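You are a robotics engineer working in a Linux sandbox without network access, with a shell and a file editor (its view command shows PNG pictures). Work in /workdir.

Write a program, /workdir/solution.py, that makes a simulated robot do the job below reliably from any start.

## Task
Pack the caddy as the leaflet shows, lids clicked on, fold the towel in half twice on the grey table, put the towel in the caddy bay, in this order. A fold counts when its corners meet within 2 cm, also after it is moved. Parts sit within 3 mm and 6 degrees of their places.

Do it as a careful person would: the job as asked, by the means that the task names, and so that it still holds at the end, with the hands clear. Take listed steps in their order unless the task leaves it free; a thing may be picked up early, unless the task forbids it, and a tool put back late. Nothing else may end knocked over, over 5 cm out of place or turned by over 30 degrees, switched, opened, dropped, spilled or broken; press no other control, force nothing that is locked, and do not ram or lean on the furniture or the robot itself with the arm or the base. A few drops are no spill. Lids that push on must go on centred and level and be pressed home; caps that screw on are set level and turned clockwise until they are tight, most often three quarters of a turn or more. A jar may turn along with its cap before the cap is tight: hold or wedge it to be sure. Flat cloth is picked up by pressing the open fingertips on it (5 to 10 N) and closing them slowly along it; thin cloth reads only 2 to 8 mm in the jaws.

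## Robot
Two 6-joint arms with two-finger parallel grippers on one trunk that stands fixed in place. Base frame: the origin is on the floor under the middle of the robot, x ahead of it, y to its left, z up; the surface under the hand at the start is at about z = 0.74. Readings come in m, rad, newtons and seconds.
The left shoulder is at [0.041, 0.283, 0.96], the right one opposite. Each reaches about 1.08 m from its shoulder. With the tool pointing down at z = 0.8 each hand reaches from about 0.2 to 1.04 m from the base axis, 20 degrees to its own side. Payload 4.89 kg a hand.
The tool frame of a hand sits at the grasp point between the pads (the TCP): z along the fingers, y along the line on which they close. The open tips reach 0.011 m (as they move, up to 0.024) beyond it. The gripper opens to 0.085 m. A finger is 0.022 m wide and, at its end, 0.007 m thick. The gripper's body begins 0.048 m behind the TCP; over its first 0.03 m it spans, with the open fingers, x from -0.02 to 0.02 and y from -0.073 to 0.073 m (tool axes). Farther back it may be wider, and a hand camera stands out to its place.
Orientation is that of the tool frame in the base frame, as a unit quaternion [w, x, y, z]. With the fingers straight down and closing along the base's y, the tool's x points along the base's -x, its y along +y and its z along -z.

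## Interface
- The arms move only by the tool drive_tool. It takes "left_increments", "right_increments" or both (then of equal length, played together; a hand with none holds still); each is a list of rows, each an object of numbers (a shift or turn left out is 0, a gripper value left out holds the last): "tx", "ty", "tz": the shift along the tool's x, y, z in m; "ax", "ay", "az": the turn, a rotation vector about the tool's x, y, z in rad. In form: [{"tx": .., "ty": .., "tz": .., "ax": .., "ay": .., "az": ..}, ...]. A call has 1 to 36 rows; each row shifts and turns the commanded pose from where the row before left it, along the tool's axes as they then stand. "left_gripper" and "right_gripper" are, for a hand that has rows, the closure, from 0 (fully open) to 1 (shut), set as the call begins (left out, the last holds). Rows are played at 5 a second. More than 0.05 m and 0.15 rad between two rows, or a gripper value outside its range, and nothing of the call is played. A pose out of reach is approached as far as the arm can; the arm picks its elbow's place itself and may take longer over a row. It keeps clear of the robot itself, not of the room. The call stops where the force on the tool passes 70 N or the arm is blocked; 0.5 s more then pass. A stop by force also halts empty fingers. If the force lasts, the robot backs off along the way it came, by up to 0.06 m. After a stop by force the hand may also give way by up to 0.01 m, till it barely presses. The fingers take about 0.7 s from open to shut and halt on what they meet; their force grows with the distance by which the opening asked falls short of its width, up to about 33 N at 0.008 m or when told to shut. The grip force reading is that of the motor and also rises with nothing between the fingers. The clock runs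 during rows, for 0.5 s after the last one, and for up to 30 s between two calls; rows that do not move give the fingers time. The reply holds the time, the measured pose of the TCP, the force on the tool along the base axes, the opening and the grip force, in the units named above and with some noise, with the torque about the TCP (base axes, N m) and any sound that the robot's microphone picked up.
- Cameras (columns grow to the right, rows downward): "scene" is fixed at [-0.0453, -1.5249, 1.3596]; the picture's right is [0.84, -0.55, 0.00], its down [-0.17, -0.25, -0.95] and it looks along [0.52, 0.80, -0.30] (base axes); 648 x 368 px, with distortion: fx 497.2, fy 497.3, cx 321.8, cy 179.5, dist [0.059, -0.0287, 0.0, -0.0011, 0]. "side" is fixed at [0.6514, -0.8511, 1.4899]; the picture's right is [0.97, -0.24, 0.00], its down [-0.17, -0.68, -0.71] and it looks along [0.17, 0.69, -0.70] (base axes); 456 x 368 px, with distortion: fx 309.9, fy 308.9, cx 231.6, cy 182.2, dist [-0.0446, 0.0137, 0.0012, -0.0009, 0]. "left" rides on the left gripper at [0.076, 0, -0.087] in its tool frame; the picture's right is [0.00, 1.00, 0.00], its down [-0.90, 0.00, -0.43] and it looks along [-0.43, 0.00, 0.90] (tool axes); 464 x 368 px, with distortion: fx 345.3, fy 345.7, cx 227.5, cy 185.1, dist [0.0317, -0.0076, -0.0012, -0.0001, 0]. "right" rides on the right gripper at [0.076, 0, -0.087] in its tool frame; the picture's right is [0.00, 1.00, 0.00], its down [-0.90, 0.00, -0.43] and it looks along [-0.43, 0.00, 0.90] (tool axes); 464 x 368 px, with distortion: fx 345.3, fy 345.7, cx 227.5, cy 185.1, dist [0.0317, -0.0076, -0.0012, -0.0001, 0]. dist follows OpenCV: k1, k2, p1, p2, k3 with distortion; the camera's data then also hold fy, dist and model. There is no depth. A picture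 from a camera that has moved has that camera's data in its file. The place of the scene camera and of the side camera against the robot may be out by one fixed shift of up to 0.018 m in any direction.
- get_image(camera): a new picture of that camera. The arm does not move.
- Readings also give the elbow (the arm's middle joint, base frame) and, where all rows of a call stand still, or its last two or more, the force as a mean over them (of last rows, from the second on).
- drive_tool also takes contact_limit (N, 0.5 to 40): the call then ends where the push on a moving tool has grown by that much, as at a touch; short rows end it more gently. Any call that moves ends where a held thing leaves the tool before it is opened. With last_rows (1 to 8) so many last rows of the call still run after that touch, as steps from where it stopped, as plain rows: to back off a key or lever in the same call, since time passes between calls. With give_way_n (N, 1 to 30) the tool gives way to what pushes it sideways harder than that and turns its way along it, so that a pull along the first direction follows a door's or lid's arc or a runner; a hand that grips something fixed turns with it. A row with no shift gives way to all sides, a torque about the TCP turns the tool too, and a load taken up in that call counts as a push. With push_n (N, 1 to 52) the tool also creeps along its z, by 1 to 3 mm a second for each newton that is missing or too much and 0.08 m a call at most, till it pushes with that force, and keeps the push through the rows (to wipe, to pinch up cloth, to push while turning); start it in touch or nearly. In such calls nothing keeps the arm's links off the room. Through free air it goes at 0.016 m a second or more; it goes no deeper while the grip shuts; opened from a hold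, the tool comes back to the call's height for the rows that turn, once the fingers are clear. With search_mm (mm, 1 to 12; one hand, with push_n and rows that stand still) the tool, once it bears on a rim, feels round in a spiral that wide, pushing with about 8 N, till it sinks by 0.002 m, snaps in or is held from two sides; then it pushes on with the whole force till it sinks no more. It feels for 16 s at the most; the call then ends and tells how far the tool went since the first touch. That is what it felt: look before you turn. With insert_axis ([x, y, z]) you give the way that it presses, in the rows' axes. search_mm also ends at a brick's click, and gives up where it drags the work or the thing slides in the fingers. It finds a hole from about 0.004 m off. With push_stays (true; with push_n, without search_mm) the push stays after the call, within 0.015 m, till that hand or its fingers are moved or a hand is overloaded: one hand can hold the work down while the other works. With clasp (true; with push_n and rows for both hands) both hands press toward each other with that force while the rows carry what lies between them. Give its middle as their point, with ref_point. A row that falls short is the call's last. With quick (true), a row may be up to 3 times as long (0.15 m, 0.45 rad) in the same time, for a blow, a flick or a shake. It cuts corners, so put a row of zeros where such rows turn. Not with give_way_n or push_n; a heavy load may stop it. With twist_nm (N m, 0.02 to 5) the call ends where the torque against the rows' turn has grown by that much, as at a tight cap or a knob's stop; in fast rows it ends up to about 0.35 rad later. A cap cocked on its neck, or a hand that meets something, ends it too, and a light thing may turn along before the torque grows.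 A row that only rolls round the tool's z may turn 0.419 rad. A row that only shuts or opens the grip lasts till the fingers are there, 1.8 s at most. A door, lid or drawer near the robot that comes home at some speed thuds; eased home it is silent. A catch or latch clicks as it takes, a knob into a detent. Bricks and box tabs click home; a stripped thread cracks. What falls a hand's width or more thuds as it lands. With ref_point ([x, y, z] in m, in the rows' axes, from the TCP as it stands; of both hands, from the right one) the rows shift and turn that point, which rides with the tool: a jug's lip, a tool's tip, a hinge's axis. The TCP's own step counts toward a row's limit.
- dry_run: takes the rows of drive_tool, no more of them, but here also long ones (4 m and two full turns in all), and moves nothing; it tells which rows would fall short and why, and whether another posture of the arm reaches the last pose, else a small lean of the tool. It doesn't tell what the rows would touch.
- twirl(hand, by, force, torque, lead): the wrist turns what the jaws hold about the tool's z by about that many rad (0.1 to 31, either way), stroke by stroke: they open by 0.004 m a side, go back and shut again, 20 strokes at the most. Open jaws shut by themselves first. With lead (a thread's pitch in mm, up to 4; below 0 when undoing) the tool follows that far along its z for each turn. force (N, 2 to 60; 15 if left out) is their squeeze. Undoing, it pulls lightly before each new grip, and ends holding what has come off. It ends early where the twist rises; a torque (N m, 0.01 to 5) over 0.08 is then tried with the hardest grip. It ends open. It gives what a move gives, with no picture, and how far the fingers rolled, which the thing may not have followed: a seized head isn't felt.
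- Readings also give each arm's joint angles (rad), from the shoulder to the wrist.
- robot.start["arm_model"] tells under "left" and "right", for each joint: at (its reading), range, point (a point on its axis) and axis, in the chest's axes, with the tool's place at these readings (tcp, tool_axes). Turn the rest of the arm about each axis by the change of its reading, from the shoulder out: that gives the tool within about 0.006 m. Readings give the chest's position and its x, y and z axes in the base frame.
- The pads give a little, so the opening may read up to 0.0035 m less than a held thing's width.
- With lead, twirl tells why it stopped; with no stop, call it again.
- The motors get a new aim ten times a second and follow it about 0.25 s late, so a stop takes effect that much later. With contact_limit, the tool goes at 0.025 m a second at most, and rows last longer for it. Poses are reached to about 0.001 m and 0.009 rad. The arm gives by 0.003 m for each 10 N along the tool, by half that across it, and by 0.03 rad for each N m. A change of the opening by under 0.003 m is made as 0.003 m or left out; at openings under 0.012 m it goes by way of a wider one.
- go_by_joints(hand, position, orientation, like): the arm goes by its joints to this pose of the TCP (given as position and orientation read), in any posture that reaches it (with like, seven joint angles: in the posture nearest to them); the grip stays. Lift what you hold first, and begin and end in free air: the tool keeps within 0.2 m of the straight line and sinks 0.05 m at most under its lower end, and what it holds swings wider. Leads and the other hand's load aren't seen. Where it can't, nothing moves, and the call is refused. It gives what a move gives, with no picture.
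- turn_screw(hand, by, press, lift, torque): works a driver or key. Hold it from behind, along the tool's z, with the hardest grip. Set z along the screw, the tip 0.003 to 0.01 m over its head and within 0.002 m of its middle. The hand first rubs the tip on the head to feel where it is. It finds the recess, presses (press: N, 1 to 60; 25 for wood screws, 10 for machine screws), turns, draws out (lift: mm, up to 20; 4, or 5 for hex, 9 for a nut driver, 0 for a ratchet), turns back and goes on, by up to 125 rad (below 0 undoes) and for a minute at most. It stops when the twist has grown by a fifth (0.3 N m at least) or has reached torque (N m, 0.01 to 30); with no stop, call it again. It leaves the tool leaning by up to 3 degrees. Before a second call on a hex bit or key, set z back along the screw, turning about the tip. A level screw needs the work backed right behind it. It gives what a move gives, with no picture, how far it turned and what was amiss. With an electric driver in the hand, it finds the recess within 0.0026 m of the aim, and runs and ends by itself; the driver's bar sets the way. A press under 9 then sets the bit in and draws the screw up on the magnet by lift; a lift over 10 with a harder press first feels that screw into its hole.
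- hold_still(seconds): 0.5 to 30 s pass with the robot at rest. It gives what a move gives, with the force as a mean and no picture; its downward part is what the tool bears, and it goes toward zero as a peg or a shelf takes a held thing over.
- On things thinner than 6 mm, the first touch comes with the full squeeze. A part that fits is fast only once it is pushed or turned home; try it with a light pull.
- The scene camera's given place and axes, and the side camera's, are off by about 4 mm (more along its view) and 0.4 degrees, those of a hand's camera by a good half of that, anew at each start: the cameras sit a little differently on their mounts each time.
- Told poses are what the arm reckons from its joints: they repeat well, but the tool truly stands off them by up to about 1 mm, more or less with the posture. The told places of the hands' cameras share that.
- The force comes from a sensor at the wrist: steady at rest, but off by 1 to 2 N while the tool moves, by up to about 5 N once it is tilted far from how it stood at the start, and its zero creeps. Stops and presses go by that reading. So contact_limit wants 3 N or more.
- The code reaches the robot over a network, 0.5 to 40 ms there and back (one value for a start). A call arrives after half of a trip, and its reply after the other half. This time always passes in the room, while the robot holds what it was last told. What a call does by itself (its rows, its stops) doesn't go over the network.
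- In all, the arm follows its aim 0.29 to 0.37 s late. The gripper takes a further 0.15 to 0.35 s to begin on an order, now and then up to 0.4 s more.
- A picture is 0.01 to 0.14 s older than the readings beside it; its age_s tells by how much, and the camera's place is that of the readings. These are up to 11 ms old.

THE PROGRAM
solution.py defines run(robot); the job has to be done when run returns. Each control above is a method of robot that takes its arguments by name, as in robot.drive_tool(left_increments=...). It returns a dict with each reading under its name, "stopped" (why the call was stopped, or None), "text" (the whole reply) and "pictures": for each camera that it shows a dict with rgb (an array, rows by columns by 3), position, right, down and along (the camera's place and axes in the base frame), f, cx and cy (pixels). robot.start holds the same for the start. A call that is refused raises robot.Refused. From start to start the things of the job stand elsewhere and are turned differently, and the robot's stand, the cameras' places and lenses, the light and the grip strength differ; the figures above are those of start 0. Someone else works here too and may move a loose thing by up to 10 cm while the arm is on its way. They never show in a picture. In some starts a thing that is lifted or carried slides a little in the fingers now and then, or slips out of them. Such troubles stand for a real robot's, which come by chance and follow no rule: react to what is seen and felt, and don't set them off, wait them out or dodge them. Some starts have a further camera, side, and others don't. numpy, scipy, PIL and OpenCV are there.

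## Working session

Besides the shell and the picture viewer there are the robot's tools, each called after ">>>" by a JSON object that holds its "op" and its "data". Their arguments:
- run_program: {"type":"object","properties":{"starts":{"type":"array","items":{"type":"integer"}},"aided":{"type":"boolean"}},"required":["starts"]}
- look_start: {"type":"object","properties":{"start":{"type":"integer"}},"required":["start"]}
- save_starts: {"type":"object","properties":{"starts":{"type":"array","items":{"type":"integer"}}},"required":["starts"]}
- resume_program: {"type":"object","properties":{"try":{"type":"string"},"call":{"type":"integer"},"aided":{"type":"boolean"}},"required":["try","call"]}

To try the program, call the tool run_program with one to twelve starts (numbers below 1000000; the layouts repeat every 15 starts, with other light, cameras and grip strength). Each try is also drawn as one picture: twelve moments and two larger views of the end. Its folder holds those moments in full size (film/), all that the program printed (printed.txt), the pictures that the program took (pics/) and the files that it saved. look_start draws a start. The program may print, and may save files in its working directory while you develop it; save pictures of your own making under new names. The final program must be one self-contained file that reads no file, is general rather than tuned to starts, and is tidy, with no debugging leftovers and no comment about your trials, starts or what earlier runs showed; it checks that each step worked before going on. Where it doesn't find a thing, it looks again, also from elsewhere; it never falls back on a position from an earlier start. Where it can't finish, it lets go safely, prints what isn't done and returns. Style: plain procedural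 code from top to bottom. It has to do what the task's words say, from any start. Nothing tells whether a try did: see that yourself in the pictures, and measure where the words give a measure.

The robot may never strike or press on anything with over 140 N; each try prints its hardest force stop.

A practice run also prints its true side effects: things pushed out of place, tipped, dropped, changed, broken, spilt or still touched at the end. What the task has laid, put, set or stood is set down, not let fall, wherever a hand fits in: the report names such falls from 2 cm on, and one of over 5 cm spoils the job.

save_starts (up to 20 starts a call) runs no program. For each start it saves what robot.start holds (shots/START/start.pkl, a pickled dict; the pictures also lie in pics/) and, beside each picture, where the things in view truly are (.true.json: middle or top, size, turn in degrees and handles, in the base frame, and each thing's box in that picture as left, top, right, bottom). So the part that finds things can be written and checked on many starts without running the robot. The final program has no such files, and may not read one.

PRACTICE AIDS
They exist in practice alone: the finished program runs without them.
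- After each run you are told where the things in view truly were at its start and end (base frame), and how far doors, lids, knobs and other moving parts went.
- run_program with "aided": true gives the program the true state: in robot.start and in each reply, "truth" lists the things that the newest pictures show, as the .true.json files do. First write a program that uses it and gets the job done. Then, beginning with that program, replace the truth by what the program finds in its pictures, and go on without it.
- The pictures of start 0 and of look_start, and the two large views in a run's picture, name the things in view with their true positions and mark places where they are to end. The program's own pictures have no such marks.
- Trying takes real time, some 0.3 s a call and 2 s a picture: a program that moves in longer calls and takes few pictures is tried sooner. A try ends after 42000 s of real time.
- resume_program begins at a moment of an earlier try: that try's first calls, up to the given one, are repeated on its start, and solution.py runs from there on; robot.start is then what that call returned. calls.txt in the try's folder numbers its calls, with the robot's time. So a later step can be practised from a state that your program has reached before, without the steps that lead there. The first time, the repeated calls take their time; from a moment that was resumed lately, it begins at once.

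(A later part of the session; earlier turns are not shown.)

>>> {"op": "run_program", "data": {"starts": [84,85,86,87,88,89,90,91,92,93,94,95], "aided": true}}

```text
start 84: the program ran to its end; ended at 463 s after 294 calls; force stops 1, the hardest at 138 N; side effects: tc towel is still touched; picture: runs/021_start84/film.png
truly, at the start (base frame, m): training caddy middle [0.75, -0.524, 0.77], turned -89.0 degrees; caddy divider middle [0.965, -0.424, 0.782], turned -90.0 degrees; caddy divider middle [0.965, -0.46, 0.782], turned -90.0 degrees; caddy divider middle [0.965, -0.496, 0.782], turned -90.0 degrees; black stopwatch middle [0.886, -0.768, 0.75], turned 74.0 degrees; sports bottle middle [0.857, -0.064, 0.81], turned 41.0 degrees; sports bottle middle [0.923, -0.272, 0.81], turned -129.0 degrees; sports bottle middle [0.995, -0.119, 0.81], turned -101.0 degrees; sports bottle middle [1.016, 0.011, 0.81], turned -29.0 degrees; bottle lid middle [0.723, -0.012, 0.757], turned -169.0 degrees; bottle lid middle [0.73, -0.138, 0.757], turned 172.0 degrees; bottle lid middle [0.823, -0.276, 0.757], turned -6.0 degrees; bottle lid middle [0.652, -0.223, 0.757], turned -81.0 degrees; towel middle [0.788, 0.179, 0.757], its own corners [[0.855, 0.273, 0.744], [0.87, 0.116, 0.742], [0.766, 0.089, 0.79], [0.622, 0.268, 0.743]], 41% lying open; grey table top [0.945, -0.225, 0.74], turned -90.0 degrees; caddy bay top [0.716, -0.497, 0.744], turned -89.0 degrees
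truly, at the end (base frame, m): training caddy middle [0.75, -0.524, 0.77], turned -89.0 degrees; caddy divider middle [0.965, -0.424, 0.782], turned -90.0 degrees; caddy divider middle [0.965, -0.46, 0.782], turned -90.0 degrees; caddy divider middle [0.965, -0.496, 0.782], turned -90.0 degrees; black stopwatch middle [0.886, -0.768, 0.75], turned 74.0 degrees; sports bottle middle [0.998, 0.072, 0.767], turned 164.0 degrees; sports bottle middle [0.923, -0.272, 0.81], turned -129.0 degrees; sports bottle middle [1.015, -0.124, 0.81], turned -110.0 degrees; sports bottle middle [1.039, 0.007, 0.81], turned -28.0 degrees; bottle lid middle [0.893, 0.135, 0.757], turned 171.0 degrees; bottle lid middle [0.957, -0.014, 0.757], turned 139.0 degrees; bottle lid middle [0.823, -0.276, 0.757], turned -6.0 degrees; bottle lid middle [0.652, -0.223, 0.757], turned -81.0 degrees; towel middle [0.828, 0.329, 0.753], its own corners [[0.744, 0.235, 0.753], [0.79, 0.311, 0.743], [0.71, 0.284, 0.744], [0.74, 0.25, 0.743]], 28% lying open; grey table top [0.945, -0.225, 0.74], turned -90.0 degrees; caddy bay top [0.716, -0.497, 0.744], turned -89.0 degrees

start 85: the program ran to its end; ended at 359 s after 224 calls; force stops 0; side effects: none; picture: runs/021_start85/film.png
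truly, at the start (base frame, m): training caddy middle [0.764, -0.369, 0.77], turned -91.0 degrees; caddy divider middle [0.965, -0.274, 0.782], turned -90.0 degrees; caddy divider middle [0.965, -0.31, 0.782], turned -90.0 degrees; caddy divider middle [0.965, -0.346, 0.782], turned -90.0 degrees; black stopwatch middle [0.961, -0.438, 0.75], turned -22.0 degrees; sports bottle middle [0.864, -0.087, 0.81], turned 76.0 degrees; sports bottle middle [0.869, 0.178, 0.81], turned -94.0 degrees; sports bottle middle [1.033, 0.131, 0.81], turned 143.0 degrees; sports bottle middle [0.851, 0.008, 0.81], turned -10.0 degrees; bottle lid middle [0.733, -0.129, 0.757], turned 131.0 degrees; bottle lid middle [0.732, 0.019, 0.757], turned -66.0 degrees; bottle lid middle [0.952, -0.117, 0.757], turned -127.0 degrees; bottle lid middle [0.967, 0.042, 0.757], turned -169.0 degrees; towel middle [0.797, 0.349, 0.756], its own corners [[0.842, 0.454, 0.743], [0.896, 0.293, 0.743], [0.783, 0.316, 0.778], [0.61, 0.401, 0.743]], 42% lying open; grey table top [0.945, -0.075, 0.74], turned -90.0 degrees; caddy bay top [0.731, -0.341, 0.744], turned -91.0 degrees
truly, at the end (base frame, m): training caddy middle [0.764, -0.369, 0.77], turned -91.0 degrees; caddy divider middle [0.965, -0.274, 0.782], turned -90.0 degrees; caddy divider middle [0.965, -0.31, 0.782], turned -90.0 degrees; caddy divider middle [0.965, -0.346, 0.782], turned -90.0 degrees; black stopwatch middle [0.961, -0.438, 0.75], turned -22.0 degrees; sports bottle middle [1.053, -0.022, 0.767], turned -108.0 degrees; sports bottle middle [1.125, 0.373, 0.767], turned 41.0 degrees; sports bottle middle [1.036, 0.128, 0.81], turned 145.0 degrees; sports bottle middle [0.96, 0.008, 0.81], turned 9.0 degrees; bottle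 lid middle [0.732, -0.179, 0.757], turned 124.0 degrees; bottle lid middle [0.93, 0.05, 0.757], turned -65.0 degrees; bottle lid middle [0.979, -0.228, 0.757], turned -152.0 degrees; bottle lid middle [0.981, 0.055, 0.757], turned -155.0 degrees; towel middle [0.741, -0.332, 0.757], its own corners [[0.776, -0.44, 0.752], [0.779, -0.448, 0.756], [0.777, -0.439, 0.764], [0.768, -0.458, 0.749]], 25% lying open; grey table top [0.945, -0.075, 0.74], turned -90.0 degrees; caddy bay top [0.731, -0.341, 0.744], turned -91.0 degrees

start 86: the program ran to its end; ended at 317 s after 190 calls; force stops 0; side effects: none; picture: runs/021_start86/film.png
truly, at the start (base frame, m): training caddy middle [0.778, -0.333, 0.77], turned -88.0 degrees; caddy divider middle [0.965, -0.224, 0.782], turned -90.0 degrees; caddy divider middle [0.965, -0.26, 0.782], turned -90.0 degrees; caddy divider middle [0.965, -0.296, 0.782], turned -90.0 degrees; black stopwatch middle [0.886, -0.586, 0.75], turned -71.0 degrees; sports bottle middle [0.977, -0.112, 0.81], turned -65.0 degrees; sports bottle middle [0.662, 0.051, 0.81], turned -147.0 degrees; sports bottle middle [0.831, 0.045, 0.81], turned -83.0 degrees; sports bottle middle [0.963, 0.119, 0.81], turned -25.0 degrees; bottle lid middle [0.842, 0.18, 0.757], turned 168.0 degrees; bottle lid middle [0.788, -0.094, 0.757], turned -141.0 degrees; bottle lid middle [0.693, 0.184, 0.757], turned -128.0 degrees; bottle lid middle [0.879, -0.054, 0.757], turned 169.0 degrees; towel middle [0.835, 0.397, 0.757], its own corners [[0.86, 0.486, 0.743], [0.942, 0.344, 0.746], [0.829, 0.284, 0.783], [0.651, 0.443, 0.743]], 40% lying open; grey table top [0.945, -0.025, 0.74], turned -90.0 degrees; caddy bay top [0.743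, -0.307, 0.744], turned -88.0 degrees
truly, at the end (base frame, m): training caddy middle [0.778, -0.333, 0.77], turned -88.0 degrees; caddy divider middle [0.965, -0.224, 0.782], turned -90.0 degrees; caddy divider middle [0.965, -0.26, 0.782], turned -90.0 degrees; caddy divider middle [0.965, -0.296, 0.782], turned -90.0 degrees; black stopwatch middle [0.886, -0.586, 0.75], turned -71.0 degrees; sports bottle middle [0.977, -0.112, 0.81], turned -65.0 degrees; sports bottle middle [0.967, 0.1, 0.81], turned -95.0 degrees; sports bottle middle [0.973, 0.045, 0.81], turned -72.0 degrees; sports bottle middle [1.019, 0.119, 0.81], turned -24.0 degrees; bottle lid middle [0.879, 0.216, 0.757], turned 119.0 degrees; bottle lid middle [0.788, -0.094, 0.757], turned -141.0 degrees; bottle lid middle [0.805, 0.259, 0.757], turned -62.0 degrees; bottle lid middle [0.89, -0.074, 0.757], turned 165.0 degrees; towel middle [0.749, -0.303, 0.758], its own corners [[0.801, -0.412, 0.752], [0.778, -0.418, 0.751], [0.786, -0.415, 0.747], [0.782, -0.411, 0.773]], 26% lying open; grey table top [0.945, -0.025, 0.74], turned -90.0 degrees; caddy bay top [0.743, -0.307, 0.744], turned -88.0 degrees

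start 87: the program ran to its end; ended at 357 s after 225 calls; force stops 0; side effects: none; picture: runs/021_start87/film.png
truly, at the start (base frame, m): training caddy middle [0.761, -0.395, 0.77], turned -83.0 degrees; caddy divider middle [0.965, -0.224, 0.782], turned -90.0 degrees; caddy divider middle [0.965, -0.26, 0.782], turned -90.0 degrees; caddy divider middle [0.965, -0.296, 0.782], turned -90.0 degrees; black stopwatch middle [0.972, -0.38, 0.75], turned -154.0 degrees; sports bottle middle [0.725, -0.128, 0.81], turned -108.0 degrees; sports bottle middle [0.799, -0.015, 0.81], turned 115.0 degrees; sports bottle middle [1.038, -0.076, 0.81], turned 89.0 degrees; sports bottle middle [0.92, -0.005, 0.81], turned 98.0 degrees; bottle lid middle [0.878, 0.158, 0.757], turned -149.0 degrees; bottle lid middle [0.732, 0.134, 0.757], turned -67.0 degrees; bottle lid middle [0.675, -0.006, 0.757], turned -170.0 degrees; bottle lid middle [0.897, -0.099, 0.757], turned 44.0 degrees; towel middle [0.858, 0.318, 0.756], its own corners [[0.93, 0.416, 0.743], [0.938, 0.257, 0.743], [0.853, 0.263, 0.773], [0.692, 0.411, 0.743]], 41% lying open; grey table top [0.945, -0.025, 0.74], turned -90.0 degrees; caddy bay top [0.724, -0.372, 0.744], turned -83.0 degrees
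truly, at the end (base frame, m): training caddy middle [0.761, -0.395, 0.77], turned -83.0 degrees; caddy divider middle [0.965, -0.224, 0.782], turned -90.0 degrees; caddy divider middle [0.965, -0.26, 0.782], turned -90.0 degrees; caddy divider middle [0.965, -0.296, 0.782], turned -90.0 degrees; black stopwatch middle [0.972, -0.38, 0.75], turned -154.0 degrees; sports bottle middle [0.692, -0.201, 0.767], turned 90.0 degrees; sports bottle middle [0.986, -0.03, 0.81], turned -179.0 degrees; sports bottle middle [1.038, -0.076, 0.81], turned 89.0 degrees; sports bottle middle [1.021, 0.013, 0.81], turned 113.0 degrees; bottle lid middle [0.912, 0.185, 0.757], turned 158.0 degrees; bottle lid middle [0.871, 0.208, 0.757], turned -76.0 degrees; bottle lid middle [0.956, 0.011, 0.757], turned 164.0 degrees; bottle lid middle [0.928, -0.125, 0.757], turned 28.0 degrees; towel middle [0.729, -0.364, 0.758], its own corners [[0.791, -0.465, 0.755], [0.77, -0.477, 0.75], [0.777, -0.473, 0.747], [0.774, -0.468, 0.774]], 26% lying open; grey table top [0.945, -0.025, 0.74], turned -90.0 degrees; caddy bay top [0.724, -0.372, 0.744], turned -83.0 degrees

start 88: the program ran to its end; ended at 462 s after 275 calls; force stops 0; side effects: none; picture: runs/021_start88/film.png
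truly, at the start (base frame, m): training caddy middle [0.767, -0.477, 0.77], turned -89.0 degrees; caddy divider middle [0.965, -0.424, 0.782], turned -90.0 degrees; caddy divider middle [0.965, -0.46, 0.782], turned -90.0 degrees; caddy divider middle [0.965, -0.496, 0.782], turned -90.0 degrees; black stopwatch middle [0.902, -0.708, 0.75], turned 11.0 degrees; sports bottle middle [0.904, -0.064, 0.81], turned 96.0 degrees; sports bottle middle [0.861, -0.235, 0.81], turned -55.0 degrees; sports bottle middle [0.701, -0.241, 0.81], turned 72.0 degrees; sports bottle middle [0.947, -0.193, 0.81], turned -88.0 degrees; bottle lid middle [0.777, -0.143, 0.757], turned 144.0 degrees; bottle lid middle [0.98, -0.276, 0.757], turned -65.0 degrees; bottle lid middle [0.669, -0.055, 0.757], turned -155.0 degrees; bottle lid middle [0.802, -0.037, 0.757], turned -94.0 degrees; towel middle [0.823, 0.186, 0.758], its own corners [[0.888, 0.278, 0.743], [0.902, 0.121, 0.743], [0.806, 0.122, 0.809], [0.656, 0.267, 0.743]], 39% lying open; grey table top [0.945, -0.225, 0.74], turned -90.0 degrees; caddy bay top [0.732, -0.45, 0.744], turned -89.0 degrees
truly, at the end (base frame, m): training caddy middle [0.767, -0.477, 0.77], turned -89.0 degrees; caddy divider middle [0.965, -0.424, 0.782], turned -90.0 degrees; caddy divider middle [0.965, -0.46, 0.782], turned -90.0 degrees; caddy divider middle [0.965, -0.496, 0.782], turned -90.0 degrees; black stopwatch middle [0.902, -0.708, 0.75], turned 11.0 degrees; sports bottle middle [1.003, -0.051, 0.81], turned 109.0 degrees; sports bottle middle [0.861, -0.235, 0.81], turned -55.0 degrees; sports bottle middle [0.681, -0.285, 0.794], turned 58.0 degrees; sports bottle middle [0.951, -0.195, 0.81], turned -90.0 degrees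; bottle lid middle [0.777, -0.258, 0.757], turned 108.0 degrees; bottle lid middle [0.98, -0.276, 0.757], turned -65.0 degrees; bottle lid middle [0.912, -0.051, 0.757], turned -152.0 degrees; bottle lid middle [0.966, -0.015, 0.757], turned -80.0 degrees; towel middle [0.79, 0.017, 0.746], its own corners [[0.962, 0.14, 0.743], [0.967, -0.095, 0.757], [0.573, -0.098, 0.739], [0.616, 0.175, 0.743]], 87% lying open; grey table top [0.945, -0.225, 0.74], turned -90.0 degrees; caddy bay top [0.732, -0.45, 0.744], turned -89.0 degrees

start 89: the program ran to its end; ended at 348 s after 216 calls; force stops 2, the hardest at 219 N; side effects: tc bottle green is still touched; tc towel is still touched; picture: runs/021_start89/film.png
truly, at the start (base frame, m): training caddy middle [0.757, -0.336, 0.77], turned -88.0 degrees; caddy divider middle [0.965, -0.274, 0.782], turned -90.0 degrees; caddy divider middle [0.965, -0.31, 0.782], turned -90.0 degrees; caddy divider middle [0.965, -0.346, 0.782], turned -90.0 degrees; black stopwatch middle [0.973, -0.444, 0.75], turned 143.0 degrees; sports bottle middle [1.017, -0.046, 0.81], turned -141.0 degrees; sports bottle middle [0.729, -0.088, 0.81], turned -31.0 degrees; sports bottle middle [0.828, -0.101, 0.81], turned 156.0 degrees; sports bottle middle [0.698, 0.025, 0.81], turned 102.0 degrees; bottle lid middle [0.998, 0.133, 0.757], turned 96.0 degrees; bottle lid middle [0.965, -0.192, 0.757], turned 130.0 degrees; bottle lid middle [0.908, 0.124, 0.757], turned 125.0 degrees; bottle lid middle [0.823, 0.002, 0.757], turned -69.0 degrees; towel middle [0.798, 0.34, 0.756], its own corners [[0.865, 0.443, 0.743], [0.878, 0.291, 0.742], [0.72, 0.183, 0.743], [0.653, 0.434, 0.743]], 41% lying open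; grey table top [0.945, -0.075, 0.74], turned -90.0 degrees; caddy bay top [0.723, -0.31, 0.744], turned -88.0 degrees
truly, at the end (base frame, m): training caddy middle [0.757, -0.336, 0.77], turned -88.0 degrees; caddy divider middle [0.965, -0.274, 0.782], turned -90.0 degrees; caddy divider middle [0.965, -0.31, 0.782], turned -90.0 degrees; caddy divider middle [0.965, -0.346, 0.782], turned -90.0 degrees; black stopwatch middle [0.973, -0.444, 0.75], turned 143.0 degrees; sports bottle middle [1.026, -0.054, 0.81], turned -147.0 degrees; sports bottle middle [0.738, -0.105, 0.81], turned -32.0 degrees; sports bottle middle [0.394, -0.348, 1.003], turned 106.0 degrees; sports bottle middle [1.004, 0.044, 0.767], turned -161.0 degrees; bottle lid middle [1.022, 0.132, 0.757], turned 115.0 degrees; bottle lid middle [0.965, -0.192, 0.757], turned 130.0 degrees; bottle lid middle [0.973, 0.135, 0.757], turned 171.0 degrees; bottle lid middle [0.967, 0.01, 0.757], turned -17.0 degrees; towel middle [0.787, 0.059, 0.746], its own corners [[0.939, 0.163, 0.764], [0.973, -0.062, 0.778], [0.583, -0.073, 0.741], [0.591, 0.204, 0.742]], 89% lying open; grey table top [0.945, -0.075, 0.74], turned -90.0 degrees; caddy bay top [0.723, -0.31, 0.744], turned -88.0 degrees
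Not done: the right hand fell short of its goal

start 90: the program ran to its end; ended at 360 s after 201 calls; force stops 0; side effects: tc bottle orange is still touched; picture: runs/021_start90/film.png
truly, at the start (base frame, m): training caddy middle [0.761, -0.401, 0.77], turned -96.0 degrees; caddy divider middle [0.965, -0.324, 0.782], turned -90.0 degrees; caddy divider middle [0.965, -0.36, 0.782], turned -90.0 degrees; caddy divider middle [0.965, -0.396, 0.782], turned -90.0 degrees; black stopwatch middle [0.979, -0.491, 0.75], turned 51.0 degrees; sports bottle middle [0.974, -0.049, 0.81], turned -85.0 degrees; sports bottle middle [0.888, 0.075, 0.81], turned -27.0 degrees; sports bottle middle [0.688, -0.097, 0.81], turned 63.0 degrees; sports bottle middle [0.865, -0.153, 0.81], turned 165.0 degrees; bottle lid middle [0.695, 0.067, 0.757], turned -177.0 degrees; bottle lid middle [0.953, -0.162, 0.757], turned 137.0 degrees; bottle lid middle [0.793, 0.036, 0.757], turned -35.0 degrees; bottle lid middle [0.786, -0.068, 0.757], turned 29.0 degrees; towel middle [0.829, 0.267, 0.755], its own corners [[0.889, 0.351, 0.743], [0.908, 0.199, 0.743], [0.805, 0.199, 0.796], [0.671, 0.371, 0.743]], 42% lying open; grey table top [0.945, -0.125, 0.74], turned -90.0 degrees; caddy bay top [0.73, -0.37, 0.744], turned -96.0 degrees
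truly, at the end (base frame, m): training caddy middle [0.761, -0.401, 0.77], turned -96.0 degrees; caddy divider middle [0.965, -0.324, 0.782], turned -90.0 degrees; caddy divider middle [0.965, -0.36, 0.782], turned -90.0 degrees; caddy divider middle [0.965, -0.396, 0.782], turned -90.0 degrees; black stopwatch middle [0.979, -0.491, 0.75], turned 51.0 degrees; sports bottle middle [0.987, -0.062, 0.768], turned 56.0 degrees; sports bottle middle [0.956, 0.071, 0.81], turned -39.0 degrees; sports bottle middle [0.76, -0.125, 0.767], turned 72.0 degrees; sports bottle middle [0.403, -0.386, 1.022], turned 159.0 degrees; bottle lid middle [0.873, 0.06, 0.757], turned 150.0 degrees; bottle lid middle [0.953, -0.162, 0.757], turned 137.0 degrees; bottle lid middle [0.886, 0.111, 0.757], turned -23.0 degrees; bottle lid middle [0.895, -0.034, 0.757], turned 8.0 degrees; towel middle [0.745, 0.166, 0.762], its own corners [[0.76, 0.132, 0.743], [0.667, 0.146, 0.743], [0.676, 0.124, 0.767], [0.832, 0.107, 0.747]], 23% lying open; grey table top [0.945, -0.125, 0.74], turned -90.0 degrees; caddy bay top [0.73, -0.37, 0.744], turned -96.0 degrees
Not done: the towel isn't folded and in the bay

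start 91: the program ran to its end; ended at 398 s after 243 calls; force stops 0; side effects: none; picture: runs/021_start91/film.png
truly, at the start (base frame, m): training caddy middle [0.761, -0.446, 0.77], turned -94.0 degrees; caddy divider middle [0.965, -0.374, 0.782], turned -90.0 degrees; caddy divider middle [0.965, -0.41, 0.782], turned -90.0 degrees; caddy divider middle [0.965, -0.446, 0.782], turned -90.0 degrees; black stopwatch middle [0.991, -0.564, 0.75], turned 61.0 degrees; sports bottle middle [1.068, 0.045, 0.81], turned -91.0 degrees; sports bottle middle [1.016, -0.297, 0.81], turned 11.0 degrees; sports bottle middle [0.755, 0.022, 0.81], turned 39.0 degrees; sports bottle middle [0.969, -0.03, 0.81], turned -19.0 degrees; bottle lid middle [0.688, -0.177, 0.757], turned 40.0 degrees; bottle lid middle [0.868, -0.135, 0.757], turned -15.0 degrees; bottle lid middle [0.775, -0.079, 0.757], turned 149.0 degrees; bottle lid middle [0.83, -0.22, 0.757], turned -128.0 degrees; towel middle [0.798, 0.245, 0.756], its own corners [[0.873, 0.335, 0.746], [0.881, 0.179, 0.743], [0.746, 0.131, 0.762], [0.642, 0.351, 0.743]], 42% lying open; grey table top [0.945, -0.175, 0.74], turned -90.0 degrees; caddy bay top [0.73, -0.416, 0.744], turned -94.0 degrees
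truly, at the end (base frame, m): training caddy middle [0.761, -0.446, 0.77], turned -94.0 degrees; caddy divider middle [0.965, -0.374, 0.782], turned -90.0 degrees; caddy divider middle [0.965, -0.41, 0.782], turned -90.0 degrees; caddy divider middle [0.965, -0.446, 0.782], turned -90.0 degrees; black stopwatch middle [0.991, -0.564, 0.75], turned 61.0 degrees; sports bottle middle [1.068, 0.045, 0.81], turned -91.0 degrees; sports bottle middle [1.016, -0.297, 0.81], turned 11.0 degrees; sports bottle middle [1.008, 0.181, 0.767], turned -171.0 degrees; sports bottle middle [0.973, -0.029, 0.81], turned -17.0 degrees; bottle lid middle [0.686, -0.179, 0.757], turned 37.0 degrees; bottle lid middle [0.872, -0.141, 0.757], turned -15.0 degrees; bottle lid middle [0.949, 0.071, 0.757], turned 125.0 degrees; bottle lid middle [0.83, -0.22, 0.757], turned -128.0 degrees; towel middle [0.732, -0.404, 0.758], its own corners [[0.771, -0.5, 0.764], [0.759, -0.522, 0.755], [0.772, -0.531, 0.747], [0.742, -0.517, 0.774]], 27% lying open; grey table top [0.945, -0.175, 0.74], turned -90.0 degrees; caddy bay top [0.73, -0.416, 0.744], turned -94.0 degrees

start 92: the program ran to its end; ended at 464 s after 273 calls; force stops 0; side effects: tc towel is still touched; picture: runs/021_start92/film.png
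truly, at the start (base frame, m): training caddy middle [0.769, -0.433, 0.77], turned -94.0 degrees; caddy divider middle [0.965, -0.324, 0.782], turned -90.0 degrees; caddy divider middle [0.965, -0.36, 0.782], turned -90.0 degrees; caddy divider middle [0.965, -0.396, 0.782], turned -90.0 degrees; black stopwatch middle [0.969, -0.593, 0.75], turned -96.0 degrees; sports bottle middle [0.823, 0.06, 0.81], turned 23.0 degrees; sports bottle middle [0.989, -0.078, 0.81], turned 22.0 degrees; sports bottle middle [0.656, -0.039, 0.81], turned -32.0 degrees; sports bottle middle [1.054, 0.056, 0.81], turned 107.0 degrees; bottle lid middle [0.668, 0.046, 0.757], turned 158.0 degrees; bottle lid middle [0.77, -0.057, 0.757], turned -74.0 degrees; bottle lid middle [0.918, -0.17, 0.757], turned -143.0 degrees; bottle lid middle [0.69, -0.134, 0.757], turned -141.0 degrees; towel middle [0.854, 0.268, 0.756], its own corners [[0.921, 0.364, 0.743], [0.934, 0.206, 0.743], [0.834, 0.229, 0.787], [0.688, 0.36, 0.743]], 41% lying open; grey table top [0.945, -0.125, 0.74], turned -90.0 degrees; caddy bay top [0.737, -0.403, 0.744], turned -94.0 degrees
truly, at the end (base frame, m): training caddy middle [0.769, -0.433, 0.77], turned -94.0 degrees; caddy divider middle [0.965, -0.324, 0.782], turned -90.0 degrees; caddy divider middle [0.965, -0.36, 0.782], turned -90.0 degrees; caddy divider middle [0.965, -0.396, 0.782], turned -90.0 degrees; black stopwatch middle [0.969, -0.593, 0.75], turned -96.0 degrees; sports bottle middle [0.981, 0.066, 0.81], turned -17.0 degrees; sports bottle middle [1.025, -0.067, 0.81], turned 49.0 degrees; sports bottle middle [0.978, 0.01, 0.81], turned 63.0 degrees; sports bottle middle [1.054, 0.056, 0.81], turned 107.0 degrees; bottle lid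 middle [0.862, 0.043, 0.757], turned 126.0 degrees; bottle lid middle [0.857, -0.032, 0.757], turned -58.0 degrees; bottle lid middle [0.918, -0.17, 0.757], turned -143.0 degrees; bottle lid middle [0.691, -0.136, 0.757], turned -142.0 degrees; towel middle [0.762, 0.19, 0.752], its own corners [[0.741, 0.123, 0.743], [0.751, -0.053, 0.743], [0.769, 0.333, 0.743], [0.817, 0.398, 0.801]], 57% lying open; grey table top [0.945, -0.125, 0.74], turned -90.0 degrees; caddy bay top [0.737, -0.403, 0.744], turned -94.0 degrees

start 93: the program ran to its end; ended at 266 s after 166 calls; force stops 0; side effects: none; picture: runs/021_start93/film.png
truly, at the start (base frame, m): training caddy middle [0.77, -0.474, 0.77], turned -87.0 degrees; caddy divider middle [0.965, -0.374, 0.782], turned -90.0 degrees; caddy divider middle [0.965, -0.41, 0.782], turned -90.0 degrees; caddy divider middle [0.965, -0.446, 0.782], turned -90.0 degrees; black stopwatch middle [0.973, -0.536, 0.75], turned 9.0 degrees; sports bottle middle [0.858, -0.229, 0.81], turned 112.0 degrees; sports bottle middle [1.034, 0.133, 0.81], turned 106.0 degrees; sports bottle middle [0.951, -0.066, 0.81], turned -102.0 degrees; sports bottle middle [0.956, -0.201, 0.81], turned -54.0 degrees; bottle lid middle [0.831, -0.035, 0.757], turned -54.0 degrees; bottle lid middle [0.725, -0.146, 0.757], turned -106.0 degrees; bottle lid middle [0.737, -0.227, 0.757], turned -169.0 degrees; bottle lid middle [0.691, -0.051, 0.757], turned -165.0 degrees; towel middle [0.816, 0.234, 0.756], its own corners [[0.887, 0.331, 0.744], [0.895, 0.172, 0.743], [0.808, 0.181, 0.785], [0.65, 0.316, 0.743]], 40% lying open; grey table top [0.945, -0.175, 0.74], turned -90.0 degrees; caddy bay top [0.735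, -0.448, 0.744], turned -87.0 degrees
truly, at the end (base frame, m): training caddy middle [0.77, -0.474, 0.77], turned -87.0 degrees; caddy divider middle [0.965, -0.374, 0.782], turned -90.0 degrees; caddy divider middle [0.965, -0.41, 0.782], turned -90.0 degrees; caddy divider middle [0.965, -0.446, 0.782], turned -90.0 degrees; black stopwatch middle [0.973, -0.536, 0.75], turned 9.0 degrees; sports bottle middle [0.858, -0.229, 0.81], turned 112.0 degrees; sports bottle middle [1.045, 0.132, 0.81], turned 108.0 degrees; sports bottle middle [1.014, -0.054, 0.81], turned -77.0 degrees; sports bottle middle [0.956, -0.201, 0.81], turned -54.0 degrees; bottle lid middle [0.967, -0.029, 0.757], turned -76.0 degrees; bottle lid middle [0.728, -0.205, 0.757], turned -96.0 degrees; bottle lid middle [0.734, -0.276, 0.757], turned -164.0 degrees; bottle lid middle [0.877, -0.063, 0.757], turned -173.0 degrees; towel middle [0.746, -0.443, 0.757], its own corners [[0.795, -0.551, 0.759], [0.79, -0.554, 0.753], [0.796, -0.554, 0.747], [0.782, -0.55, 0.775]], 26% lying open; grey table top [0.945, -0.175, 0.74], turned -90.0 degrees; caddy bay top [0.735, -0.448, 0.744], turned -87.0 degrees

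start 94: the program ran to its end; ended at 465 s after 270 calls; force stops 0; side effects: tc towel is still touched; picture: runs/021_start94/film.png
truly, at the start (base frame, m): training caddy middle [0.77, -0.477, 0.77], turned -90.0 degrees; caddy divider middle [0.965, -0.424, 0.782], turned -90.0 degrees; caddy divider middle [0.965, -0.46, 0.782], turned -90.0 degrees; caddy divider middle [0.965, -0.496, 0.782], turned -90.0 degrees; black stopwatch middle [0.901, -0.753, 0.75], turned -17.0 degrees; sports bottle middle [0.914, -0.261, 0.81], turned -102.0 degrees; sports bottle middle [0.927, 0.035, 0.81], turned -37.0 degrees; sports bottle middle [1.006, -0.257, 0.81], turned 91.0 degrees; sports bottle middle [0.946, -0.064, 0.81], turned 97.0 degrees; bottle lid middle [0.69, -0.228, 0.757], turned 74.0 degrees; bottle lid middle [0.664, -0.039, 0.757], turned -147.0 degrees; bottle lid middle [0.849, -0.073, 0.757], turned -64.0 degrees; bottle lid middle [0.798, -0.2, 0.757], turned 117.0 degrees; towel middle [0.789, 0.164, 0.756], its own corners [[0.856, 0.259, 0.744], [0.876, 0.1, 0.743], [0.751, 0.115, 0.81], [0.619, 0.256, 0.743]], 42% lying open; caddy bay top [0.736, -0.449, 0.744], turned -90.0 degrees
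truly, at the end (base frame, m): training caddy middle [0.77, -0.477, 0.77], turned -90.0 degrees; caddy divider middle [0.965, -0.424, 0.782], turned -90.0 degrees; caddy divider middle [0.965, -0.46, 0.782], turned -90.0 degrees; caddy divider middle [0.965, -0.496, 0.782], turned -90.0 degrees; black stopwatch middle [0.901, -0.753, 0.75], turned -17.0 degrees; sports bottle middle [0.914, -0.261, 0.81], turned -102.0 degrees; sports bottle middle [0.974, 0.034, 0.81], turned -37.0 degrees; sports bottle middle [1.006, -0.257, 0.81], turned 91.0 degrees; sports bottle middle [1.019, -0.059, 0.81], turned 103.0 degrees; bottle lid middle [0.685, -0.241, 0.757], turned 57.0 degrees; bottle lid middle [0.916, -0.008, 0.757], turned -119.0 degrees; bottle lid middle [0.97, -0.042, 0.757], turned -90.0 degrees; bottle lid middle [0.798, -0.2, 0.757], turned 117.0 degrees; towel middle [0.773, 0.194, 0.753], its own corners [[0.818, 0.225, 0.743], [0.824, 0.4, 0.779], [0.807, 0.035, 0.769], [0.658, -0.014, 0.743]], 46% lying open; caddy bay top [0.736, -0.449, 0.744], turned -90.0 degrees

start 95: the program ran to its end; ended at 242 s after 155 calls; force stops 0; side effects: none; picture: runs/021_start95/film.png
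truly, at the start (base frame, m): training caddy middle [0.775, -0.338, 0.77], turned -90.0 degrees; caddy divider middle [0.965, -0.274, 0.782], turned -90.0 degrees; caddy divider middle [0.965, -0.31, 0.782], turned -90.0 degrees; caddy divider middle [0.965, -0.346, 0.782], turned -90.0 degrees; black stopwatch middle [0.81, -0.577, 0.75], turned 104.0 degrees; sports bottle middle [0.992, -0.093, 0.81], turned -69.0 degrees; sports bottle middle [0.966, 0.038, 0.81], turned -141.0 degrees; sports bottle middle [0.867, -0.088, 0.81], turned 94.0 degrees; sports bottle middle [0.706, -0.121, 0.81], turned 110.0 degrees; bottle lid middle [0.917, 0.169, 0.757], turned -11.0 degrees; bottle lid middle [0.67, 0.022, 0.757], turned 123.0 degrees; bottle lid middle [0.837, 0.047, 0.757], turned -20.0 degrees; bottle lid middle [0.78, -0.032, 0.757], turned 0.0 degrees; towel middle [0.795, 0.348, 0.756], its own corners [[0.863, 0.45, 0.744], [0.872, 0.287, 0.743], [0.744, 0.201, 0.743], [0.622, 0.431, 0.743]], 44% lying open; grey table top [0.945, -0.075, 0.74], turned -90.0 degrees; caddy bay top [0.741, -0.31, 0.744], turned -90.0 degrees
truly, at the end (base frame, m): training caddy middle [0.775, -0.338, 0.77], turned -90.0 degrees; caddy divider middle [0.965, -0.274, 0.782], turned -90.0 degrees; caddy divider middle [0.965, -0.31, 0.782], turned -90.0 degrees; caddy divider middle [0.965, -0.346, 0.782], turned -90.0 degrees; black stopwatch middle [0.81, -0.577, 0.75], turned 104.0 degrees; sports bottle middle [1.0, -0.091, 0.81], turned -86.0 degrees; sports bottle middle [0.996, 0.041, 0.81], turned -146.0 degrees; sports bottle middle [0.918, -0.095, 0.81], turned 72.0 degrees; sports bottle middle [0.638, -0.115, 0.027], turned -68.0 degrees; bottle lid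 middle [0.988, 0.155, 0.757], turned -15.0 degrees; bottle lid middle [0.799, 0.053, 0.757], turned 110.0 degrees; bottle lid middle [0.944, 0.044, 0.757], turned -34.0 degrees; bottle lid middle [0.818, 0.009, 0.757], turned -24.0 degrees; towel middle [0.743, -0.298, 0.758], its own corners [[0.792, -0.402, 0.756], [0.778, -0.411, 0.752], [0.792, -0.411, 0.747], [0.766, -0.413, 0.771]], 26% lying open; grey table top [0.945, -0.075, 0.74], turned -90.0 degrees; caddy bay top [0.741, -0.31, 0.744], turned -90.0 degrees
```

```bash
cd /workdir && for s in 84 85 86 87 88 89 90 91 92 93 94 95; do echo "== $s"; grep -E "variant|Trying again|Not done|CAP|PEEK (fold1|fold2|crimped|end)|stopped|force" runs/021_start$s/log.txt | grep -v "stops so far" | cut -c1-230; done
```

```text
== 84
[  22.4 c15] variant 0 {'inset2': 0.015, 'bend': None, 'offset': 0.016, 'tilt3': 40, 'crimp': 0} middle 0.0200
[  66.0 c45] Trying again: the towel isn't in the fingers
[  92.6 c59] Trying again: a move was stopped: stopped in row 4 (left hand): the force on the tool passed its limit at 138 N (the readings are from after the stop); the commanded pose is now the measured one
[ 223.4 c138] Trying again: the towel doesn't lie open
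[ 370.5 c234] PEEK fold1 [[584, -132, -6], [567, 137, -10], [577, 151, 8], [575, -119, 14]] d [270, 283, 25, 25, 257, 270] open 0.5100 top 17 tips []
[ 419.0 c265] Trying again: the towel's corners don't meet
[ 462.7 c294] CAP reached
== 85
[  21.0 c15] variant 1 {'inset2': 0.024, 'bend': 10, 'offset': 0.016, 'tilt3': 40, 'crimp': 0} middle 0.0387
[ 217.8 c136] Trying again: the towel's hem doesn't come to lie over the table's edge
[ 268.1 c172] PEEK fold1 [[580, -82, 6], [576, 187, 13], [581, 200, 1], [577, -71, -24]] d [269, 282, 32, 18, 261, 272] open 0.5100 top 18 tips []
[ 325.9 c208] PEEK fold2 [[582, -81, 5], [576, -84, 8], [579, -85, 18], [572, -70, -19]] d [7, 14, 28, 10, 31, 41] open 0.2600 top 42 tips []
[ 358.9 c224] PEEK end [[776, -440, 12], [779, -448, 16], [777, -439, 24], [768, -458, 9]] d [9, 12, 20, 12, 16, 26] open 0.2500 top 45 tips []
== 86
[  22.7 c15] variant 2 {'inset2': 0.015, 'bend': -20, 'offset': 0.03, 'tilt3': 40, 'crimp': 0} middle 0.0768
[  68.6 c46] Trying again: the towel isn't in the fingers
[ 224.2 c138] PEEK fold1 [[582, 213, 5], [579, -57, 0], [584, -61, -7], [582, 209, -9]] d [270, 274, 15, 9, 266, 270] open 0.5200 top 15 tips []
[ 282.9 c174] PEEK fold2 [[581, -74, 8], [578, -57, 0], [583, -60, -7], [574, -60, 23]] d [19, 21, 22, 9, 24, 31] open 0.2700 top 39 tips []
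[ 316.3 c190] PEEK end [[801, -412, 12], [778, -418, 11], [786, -415, 7], [782, -411, 33]] d [24, 16, 28, 9, 23, 27] open 0.2600 top 40 tips []
== 87
[  21.5 c15] variant 3 {'inset2': 0.024, 'bend': None, 'offset': 0.03, 'tilt3': 40, 'crimp': 0} middle 0.0239
[ 110.6 c73] Trying again: the towel doesn't lie open
[ 270.4 c177] PEEK fold1 [[583, 157, 9], [580, -114, 2], [585, -118, -2], [580, 154, -6]] d [271, 275, 16, 8, 268, 272] open 0.5100 top 24 tips []
[ 324.2 c209] PEEK fold2 [[585, -123, 11], [576, -107, -1], [583, -112, -6], [582, -121, 30]] d [22, 20, 19, 10, 35, 37] open 0.2700 top 43 tips []
[ 356.8 c225] PEEK end [[791, -465, 15], [770, -477, 10], [777, -473, 7], [774, -468, 34]] d [25, 18, 26, 9, 26, 28] open 0.2600 top 44 tips []
== 88
[  21.6 c15] variant 4 {'inset2': 0.015, 'bend': 10, 'offset': 0.016, 'tilt3': 40, 'crimp': 1} middle 0.0200
[ 174.1 c111] PEEK fold1 [[577, 156, 6], [584, -117, 9], [580, -110, -8], [584, 163, -4]] d [273, 266, 14, 19, 280, 273] open 0.5200 top 16 tips []
[ 230.5 c147] PEEK fold2 [[571, -115, 10], [584, -118, 8], [579, -110, -8], [574, -105, 28]] d [13, 20, 21, 19, 26, 37] open 0.2700 top 42 tips []
[ 256.7 c164] PEEK crimped [[566, -114, 8], [580, -115, 7], [576, -109, -8], [568, -97, 23]] d [14, 20, 23, 17, 27, 34] open 0.2800 top 40 tips []
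[ 290.5 c180] PEEK end [[780, -551, 16], [785, -542, 13], [775, -549, 7], [764, -546, 36]] d [11, 10, 26, 14, 31, 31] open 0.2200 top 45 tips []
[ 290.5 c180] Trying again: the towel's corners don't meet
[ 456.3 c271] Trying again: a corner of the towel isn't square
[ 462.1 c275] CAP reached
== 89
[  24.1 c15] variant 5 {'inset2': 0.024, 'bend': -20, 'offset': 0.016, 'tilt3': 40, 'crimp': 1} middle 0.0714
[  75.4 c49] Trying again: the towel isn't in the fingers
[  82.2 c51] Trying again: the left hand fell short of its goal
[ 236.9 c147] Trying again: the right hand fell short of its goal
[ 250.3 c157] Trying again: a move was stopped: stopped in row 4 (left hand): the force on the tool passed its limit at 86 N (the readings are from after the stop); the commanded pose is now the measured one
[ 341.4 c214] Trying again: the towel slipped or caught: stopped in row 17 (right hand): the force on the tool passed its limit at 219 N (the readings are from after the stop); the commanded pose is now the measured one
[ 347.7 c216] Not done: the right hand fell short of its goal
== 90
[  22.1 c15] variant 6 {'inset2': 0.015, 'bend': None, 'offset': 0.03, 'tilt3': 40, 'crimp': 1} middle 0.0200
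[ 123.5 c75] Trying again: a corner of the towel isn't square
[ 138.0 c84] Trying again: a corner of the towel isn't square
[ 178.1 c109] Trying again: can't see the towel
[ 232.3 c138] Trying again: can't see the towel
[ 286.8 c167] Trying again: can't see the towel
[ 343.9 c196] Trying again: can't see the towel
[ 360.1 c201] Not done: the towel isn't folded and in the bay
== 91
[  22.6 c15] variant 7 {'inset2': 0.024, 'bend': 10, 'offset': 0.03, 'tilt3': 40, 'crimp': 1} middle 0.0200
[  65.0 c46] Trying again: the towel isn't in the fingers
[ 124.5 c82] Trying again: the towel isn't in the fingers
[ 274.7 c174] PEEK fold1 [[581, 147, 4], [579, -120, -1], [585, -131, -9], [586, 139, -22]] d [267, 278, 28, 15, 260, 270] open 0.5100 top 17 tips []
[ 333.0 c210] PEEK fold2 [[588, -130, 18], [579, -122, 0], [584, -132, -8], [570, -113, 26]] d [22, 26, 26, 14, 29, 41] open 0.2700 top 40 tips []
[ 363.9 c227] PEEK crimped [[585, -132, 18], [574, -122, 4], [578, -131, -7], [563, -108, 23]] d [20, 26, 33, 15, 26, 41] open 0.2600 top 40 tips []
[ 397.4 c243] PEEK end [[771, -500, 24], [759, -522, 15], [772, -531, 7], [742, -517, 34]] d [27, 35, 35, 18, 26, 43] open 0.2700 top 44 tips []
== 92
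[  23.4 c15] variant 8 {'inset2': 0.015, 'bend': -20, 'offset': 0.016, 'tilt3': 40, 'crimp': 0} middle 0.0200
[ 177.4 c112] PEEK fold1 [[582, 149, 8], [583, -123, 4], [585, -127, -2], [578, 144, -8]] d [272, 276, 17, 7, 267, 271] open 0.5100 top 28 tips []
[ 233.5 c148] PEEK fold2 [[590, -133, 14], [582, -121, 3], [584, -125, -3], [582, -118, 29]] d [18, 20, 23, 7, 26, 33] open 0.2600 top 47 tips []
[ 266.8 c164] PEEK end [[787, -498, 16], [765, -508, 13], [768, -507, 7], [770, -292, 60]] d [24, 23, 211, 7, 221, 221] open 0.2600 top 70 tips []
[ 266.8 c164] Trying again: the towel's corners don't meet
[ 463.9 c273] CAP reached
== 93
[  21.4 c15] variant 9 {'inset2': 0.024, 'bend': None, 'offset': 0.016, 'tilt3': 40, 'crimp': 0} middle 0.0200
[ 183.5 c118] PEEK fold1 [[584, 150, 6], [581, -122, 9], [585, -125, -2], [581, 146, -8]] d [272, 275, 15, 12, 269, 271] open 0.5000 top 24 tips []
[ 231.2 c150] PEEK fold2 [[585, -118, 22], [581, -121, 9], [584, -123, -3], [586, -118, 35]] d [14, 26, 13, 13, 27, 38] open 0.2600 top 46 tips []
[ 265.4 c166] PEEK end [[795, -551, 19], [790, -554, 13], [796, -554, 7], [782, -550, 35]] d [8, 12, 21, 8, 24, 32] open 0.2600 top 46 tips []
== 94
[  24.3 c15] variant 10 {'inset2': 0.015, 'bend': 10, 'offset': 0.03, 'tilt3': 40, 'crimp': 0} middle 0.0200
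[ 166.1 c102] PEEK fold1 [[577, 156, 0], [578, -114, 13], [585, -116, -9], [584, 155, -8]] d [270, 272, 11, 23, 270, 271] open 0.5200 top 14 tips []
[ 223.1 c138] PEEK fold2 [[573, -116, 21], [577, -112, 13], [584, -115, -9], [585, -125, 27]] d [10, 32, 16, 23, 21, 37] open 0.2700 top 41 tips []
[ 258.1 c154] PEEK end [[793, -562, 15], [779, -556, 13], [784, -556, 7], [792, -551, 31]] d [15, 13, 19, 8, 23, 26] open 0.2400 top 49 tips []
[ 258.1 c154] Trying again: the towel's corners don't meet
[ 421.6 c243] Trying again: the towel doesn't lie open
[ 464.6 c270] CAP reached
== 95
[  21.3 c15] variant 11 {'inset2': 0.024, 'bend': -20, 'offset': 0.03, 'tilt3': 40, 'crimp': 0} middle 0.0676
[ 155.6 c103] PEEK fold1 [[579, 194, 5], [576, -77, 5], [586, -89, -7], [582, 180, -23]] d [271, 283, 31, 20, 259, 270] open 0.5000 top 19 tips []
[ 211.3 c139] PEEK fold2 [[580, -89, 13], [576, -78, 5], [585, -90, -6], [563, -73, 22]] d [14, 20, 25, 19, 22, 39] open 0.2800 top 40 tips []
[ 241.5 c155] PEEK end [[792, -402, 16], [778, -411, 12], [792, -411, 7], [766, -413, 31]] d [17, 13, 32, 15, 23, 35] open 0.2600 top 45 tips []
```

```bash
cd /workdir && for s in 95 91 85 88 93; do echo "== $s"; grep -E "hem corners|lower corners|PEEK (hem|clasped|back|over|opened|fold1)" runs/021_start$s/log.txt | awk '/PEEK fold1/{print; exit} {print}' | tail -9 | sed -e 's/ d \[[^]]*\]//' -e 's/open 0\.[0-9]* top [0-9]*//' -e 's/\([0-9]\.[0-9][0-9][0-9]\)[0-9]*/\1/g' -e 's/array//g' | cut -c1-200; done; sed -n '/^\[ 2[0-9][0-9]/,$p' runs/021_start89/log.txt | grep -v "stops so far" | tail -12 | cut -c1-220
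```

```text
== 95
[ 117.8 c76] hem corners {'left': ([0.577, 0.222]), 'right': ([ 0.563 , -0.053])}
[ 117.8 c77] PEEK hem [[586, 227, 2], [572, -49, -18], [970, -53, 13], [964, 185, 29]]  tips []
[ 130.1 c86] PEEK clasped [[595, 223, 28], [572, -46, 33], [970, -53, 13], [964, 185, 29]]  tips [[609, 188, 24], [595, -20, 24]]
[ 145.2 c94] lower corners [[0.570, 0.192], [0.573, -0.086]]
[ 145.2 c95] PEEK back [[598, 204, 62], [591, -61, 73], [586, -89, -5], [584, 181, -24]]  tips [[609, 170, 53], [609, -35, 52]]
[ 147.5 c97] PEEK over [[591, 190, 37], [580, -76, 38], [586, -89, -7], [584, 180, -24]]  tips [[603, 156, 28], [605, -50, 28]]
[ 148.8 c99] PEEK opened [[579, 190, 18], [578, -76, 26], [586, -89, -7], [583, 180, -23]]  tips []
[ 155.6 c103] PEEK fold1 [[579, 194, 5], [576, -77, 5], [586, -89, -7], [582, 180, -23]]  tips []
== 91
[ 235.7 c147] hem corners {'left': ([0.563, 0.163 ]), 'right': ([ 0.562 , -0.114])}
[ 235.7 c148] PEEK hem [[577, 163, -10], [583, -111, -15], [969, -100, 24], [979, 138, 16]]  tips []
[ 248.7 c157] PEEK clasped [[575, 156, 21], [575, -108, 25], [969, -100, 24], [979, 138, 16]]  tips [[596, 129, 23], [594, -81, 22]]
[ 264.0 c165] lower corners [[0.567, 0.147], [0.572, -0.131]]
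[ 264.0 c166] PEEK back [[596, 151, 63], [591, -108, 63], [584, -131, -8], [587, 140, -21]]  tips [[608, 122, 54], [609, -82, 55]]
[ 266.3 c168] PEEK over [[583, 138, 25], [584, -121, 27], [584, -131, -8], [587, 139, -22]]  tips [[600, 111, 28], [605, -95, 28]]
[ 267.9 c170] PEEK opened [[580, 144, 14], [580, -120, 19], [583, -131, -8], [587, 139, -22]]  tips []
[ 274.7 c174] PEEK fold1 [[581, 147, 4], [579, -120, -1], [585, -131, -9], [586, 139, -22]]  tips []
== 85
[ 211.1 c133] PEEK hem [[583, -140, -6], [564, 135, -23], [968, 144, 3], [987, -85, 17]]  tips []
[ 230.1 c145] hem corners {'left': ([0.561, 0.143]), 'right': ([ 0.569, -0.135 ])}
[ 230.1 c146] PEEK hem [[583, -138, -6], [566, 138, -18], [968, 144, 3], [987, -85, 17]]  tips []
[ 242.3 c155] PEEK clasped [[588, -131, 29], [564, 133, 35], [968, 144, 3], [987, -85, 17]]  tips [[592, 109, 24], [601, -101, 24]]
[ 257.5 c163] lower corners [[0.574, 0.200], [0.567, -0.080]]
[ 257.5 c164] PEEK back [[602, -94, 65], [591, 167, 77], [581, 200, 1], [578, -73, -23]]  tips [[610, 142, 55], [610, -64, 54]]
[ 259.9 c166] PEEK over [[587, -72, 32], [581, 187, 38], [581, 200, 1], [578, -71, -24]]  tips [[607, 163, 28], [599, -43, 28]]
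[ 261.3 c168] PEEK opened [[581, -78, 20], [580, 186, 31], [581, 200, 2], [578, -71, -24]]  tips []
[ 268.1 c172] PEEK fold1 [[580, -82, 6], [576, 187, 13], [581, 200, 1], [577, -71, -24]]  tips []
== 88
[ 119.6 c76] PEEK hem [[575, 161, -4], [581, -114, 3], [977, -100, 11], [985, 140, 17]]  tips []
[ 133.5 c85] PEEK clasped [[581, 156, 31], [593, -114, 30], [977, -100, 11], [985, 140, 17]]  tips [[600, 128, 23], [604, -80, 24]]
[ 148.7 c93] lower corners [[0.574, 0.171], [0.567, -0.106]]
[ 148.7 c94] PEEK back [[595, 151, 70], [604, -118, 64], [579, -101, -19], [583, 168, -5]]  tips [[610, 124, 53], [610, -84, 53]]
[ 163.5 c102] lower corners [[0.576, 0.164], [0.572, -0.113]]
[ 163.5 c103] PEEK back [[595, 151, 71], [603, -118, 63], [581, -110, -9], [584, 161, -3]]  tips [[610, 124, 53], [610, -84, 52]]
[ 165.9 c105] PEEK over [[587, 156, 37], [591, -111, 36], [580, -110, -9], [584, 161, -3]]  tips [[609, 128, 28], [604, -78, 29]]
[ 167.2 c107] PEEK opened [[580, 154, 23], [586, -114, 24], [580, -110, -8], [584, 161, -3]]  tips []
[ 174.1 c111] PEEK fold1 [[577, 156, 6], [584, -117, 9], [580, -110, -8], [584, 163, -4]]  tips []
== 93
[ 130.2 c83] PEEK hem [[581, 157, -6], [578, -117, -1], [971, -107, 18], [985, 142, 18]]  tips []
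[ 143.1 c92] PEEK clasped [[588, 154, 26], [584, -114, 27], [971, -107, 18], [985, 142, 18]]  tips [[605, 126, 23], [606, -82, 23]]
[ 158.2 c100] lower corners [[0.567, 0.147], [0.575, -0.133]]
[ 158.2 c101] PEEK back [[600, 150, 63], [593, -117, 69], [586, -135, -3], [583, 133, -20]]  tips [[610, 122, 54], [610, -85, 53]]
[ 173.0 c109] lower corners [[0.572, 0.155], [0.578, -0.124]]
[ 173.0 c110] PEEK back [[599, 151, 60], [593, -115, 69], [585, -125, -3], [582, 145, -9]]  tips [[610, 123, 54], [610, -83, 53]]
[ 175.4 c112] PEEK over [[590, 145, 25], [586, -119, 33], [585, -125, -3], [582, 145, -8]]  tips [[605, 118, 28], [610, -87, 28]]
[ 176.7 c114] PEEK opened [[584, 147, 16], [583, -119, 23], [585, -125, -3], [583, 146, -9]]  tips []
[ 183.5 c118] PEEK fold1 [[584, 150, 6], [581, -122, 9], [585, -125, -2], [581, 146, -8]]  tips []
[ 315.3 c200] triangle corners [(array([0.6779, 0.0429]), (0.36557735979735223), 92, (0.09)), (array([0.6311, 0.2646]), (0.2445352452090778), 97, (0.14))]
[ 315.3 c200] beneath False 0.2448
[ 318.6 c202] close look [3.5331 0.4587]
[ 322.6 c204] pressed 0.0047 [ 0.  -0.8  2.8]
[ 329.3 c210] PEEK pinched [[832, 364, 23], [667, 256, 4], [868, -73, 3], [678, 46, 3]] d [198, 439, 354, 386, 210, 224] open 0.5700 top 33 tips [[855, 363, 20], [670, 253, 3]]
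[ 329.3 c210] holding [('right', array(0.004), array([-0.9, -0.5,  6.4])), ('left', array(0.004), array([ 0.1, -0.5,  0.1]))]
[ 331.4 c211] holding [('right', array(0.004), array([ 0.7, -0.6,  0.2])), ('left', array(0.004), array([-1. , -0.2, -0.1]))]
[ 336.9 c212] holding [('right', array(0.004), array([ 0.1, -0.3,  0.6])), ('left', array(0.004), array([-0.7, -0.5, -0.5]))]
[ 336.9 c213] PEEK hang2 [[503, 155, 289], [516, -36, 288], [497, -92, -84], [572, 166, -97]] d [191, 447, 392, 377, 438, 269] open 0.1100 top 300 tips [[515, 177, 286], [517, -38, 287]]
[ 341.4 c214] Trying again: the towel slipped or caught: stopped in row 17 (right hand): the force on the tool passed its limit at 219 N (the readings are from after the stop); the commanded pose is now the measured one
[ 347.7 c216] Not done: the right hand fell short of its goal
[ 347.7 c216] wall 3386.8853
```

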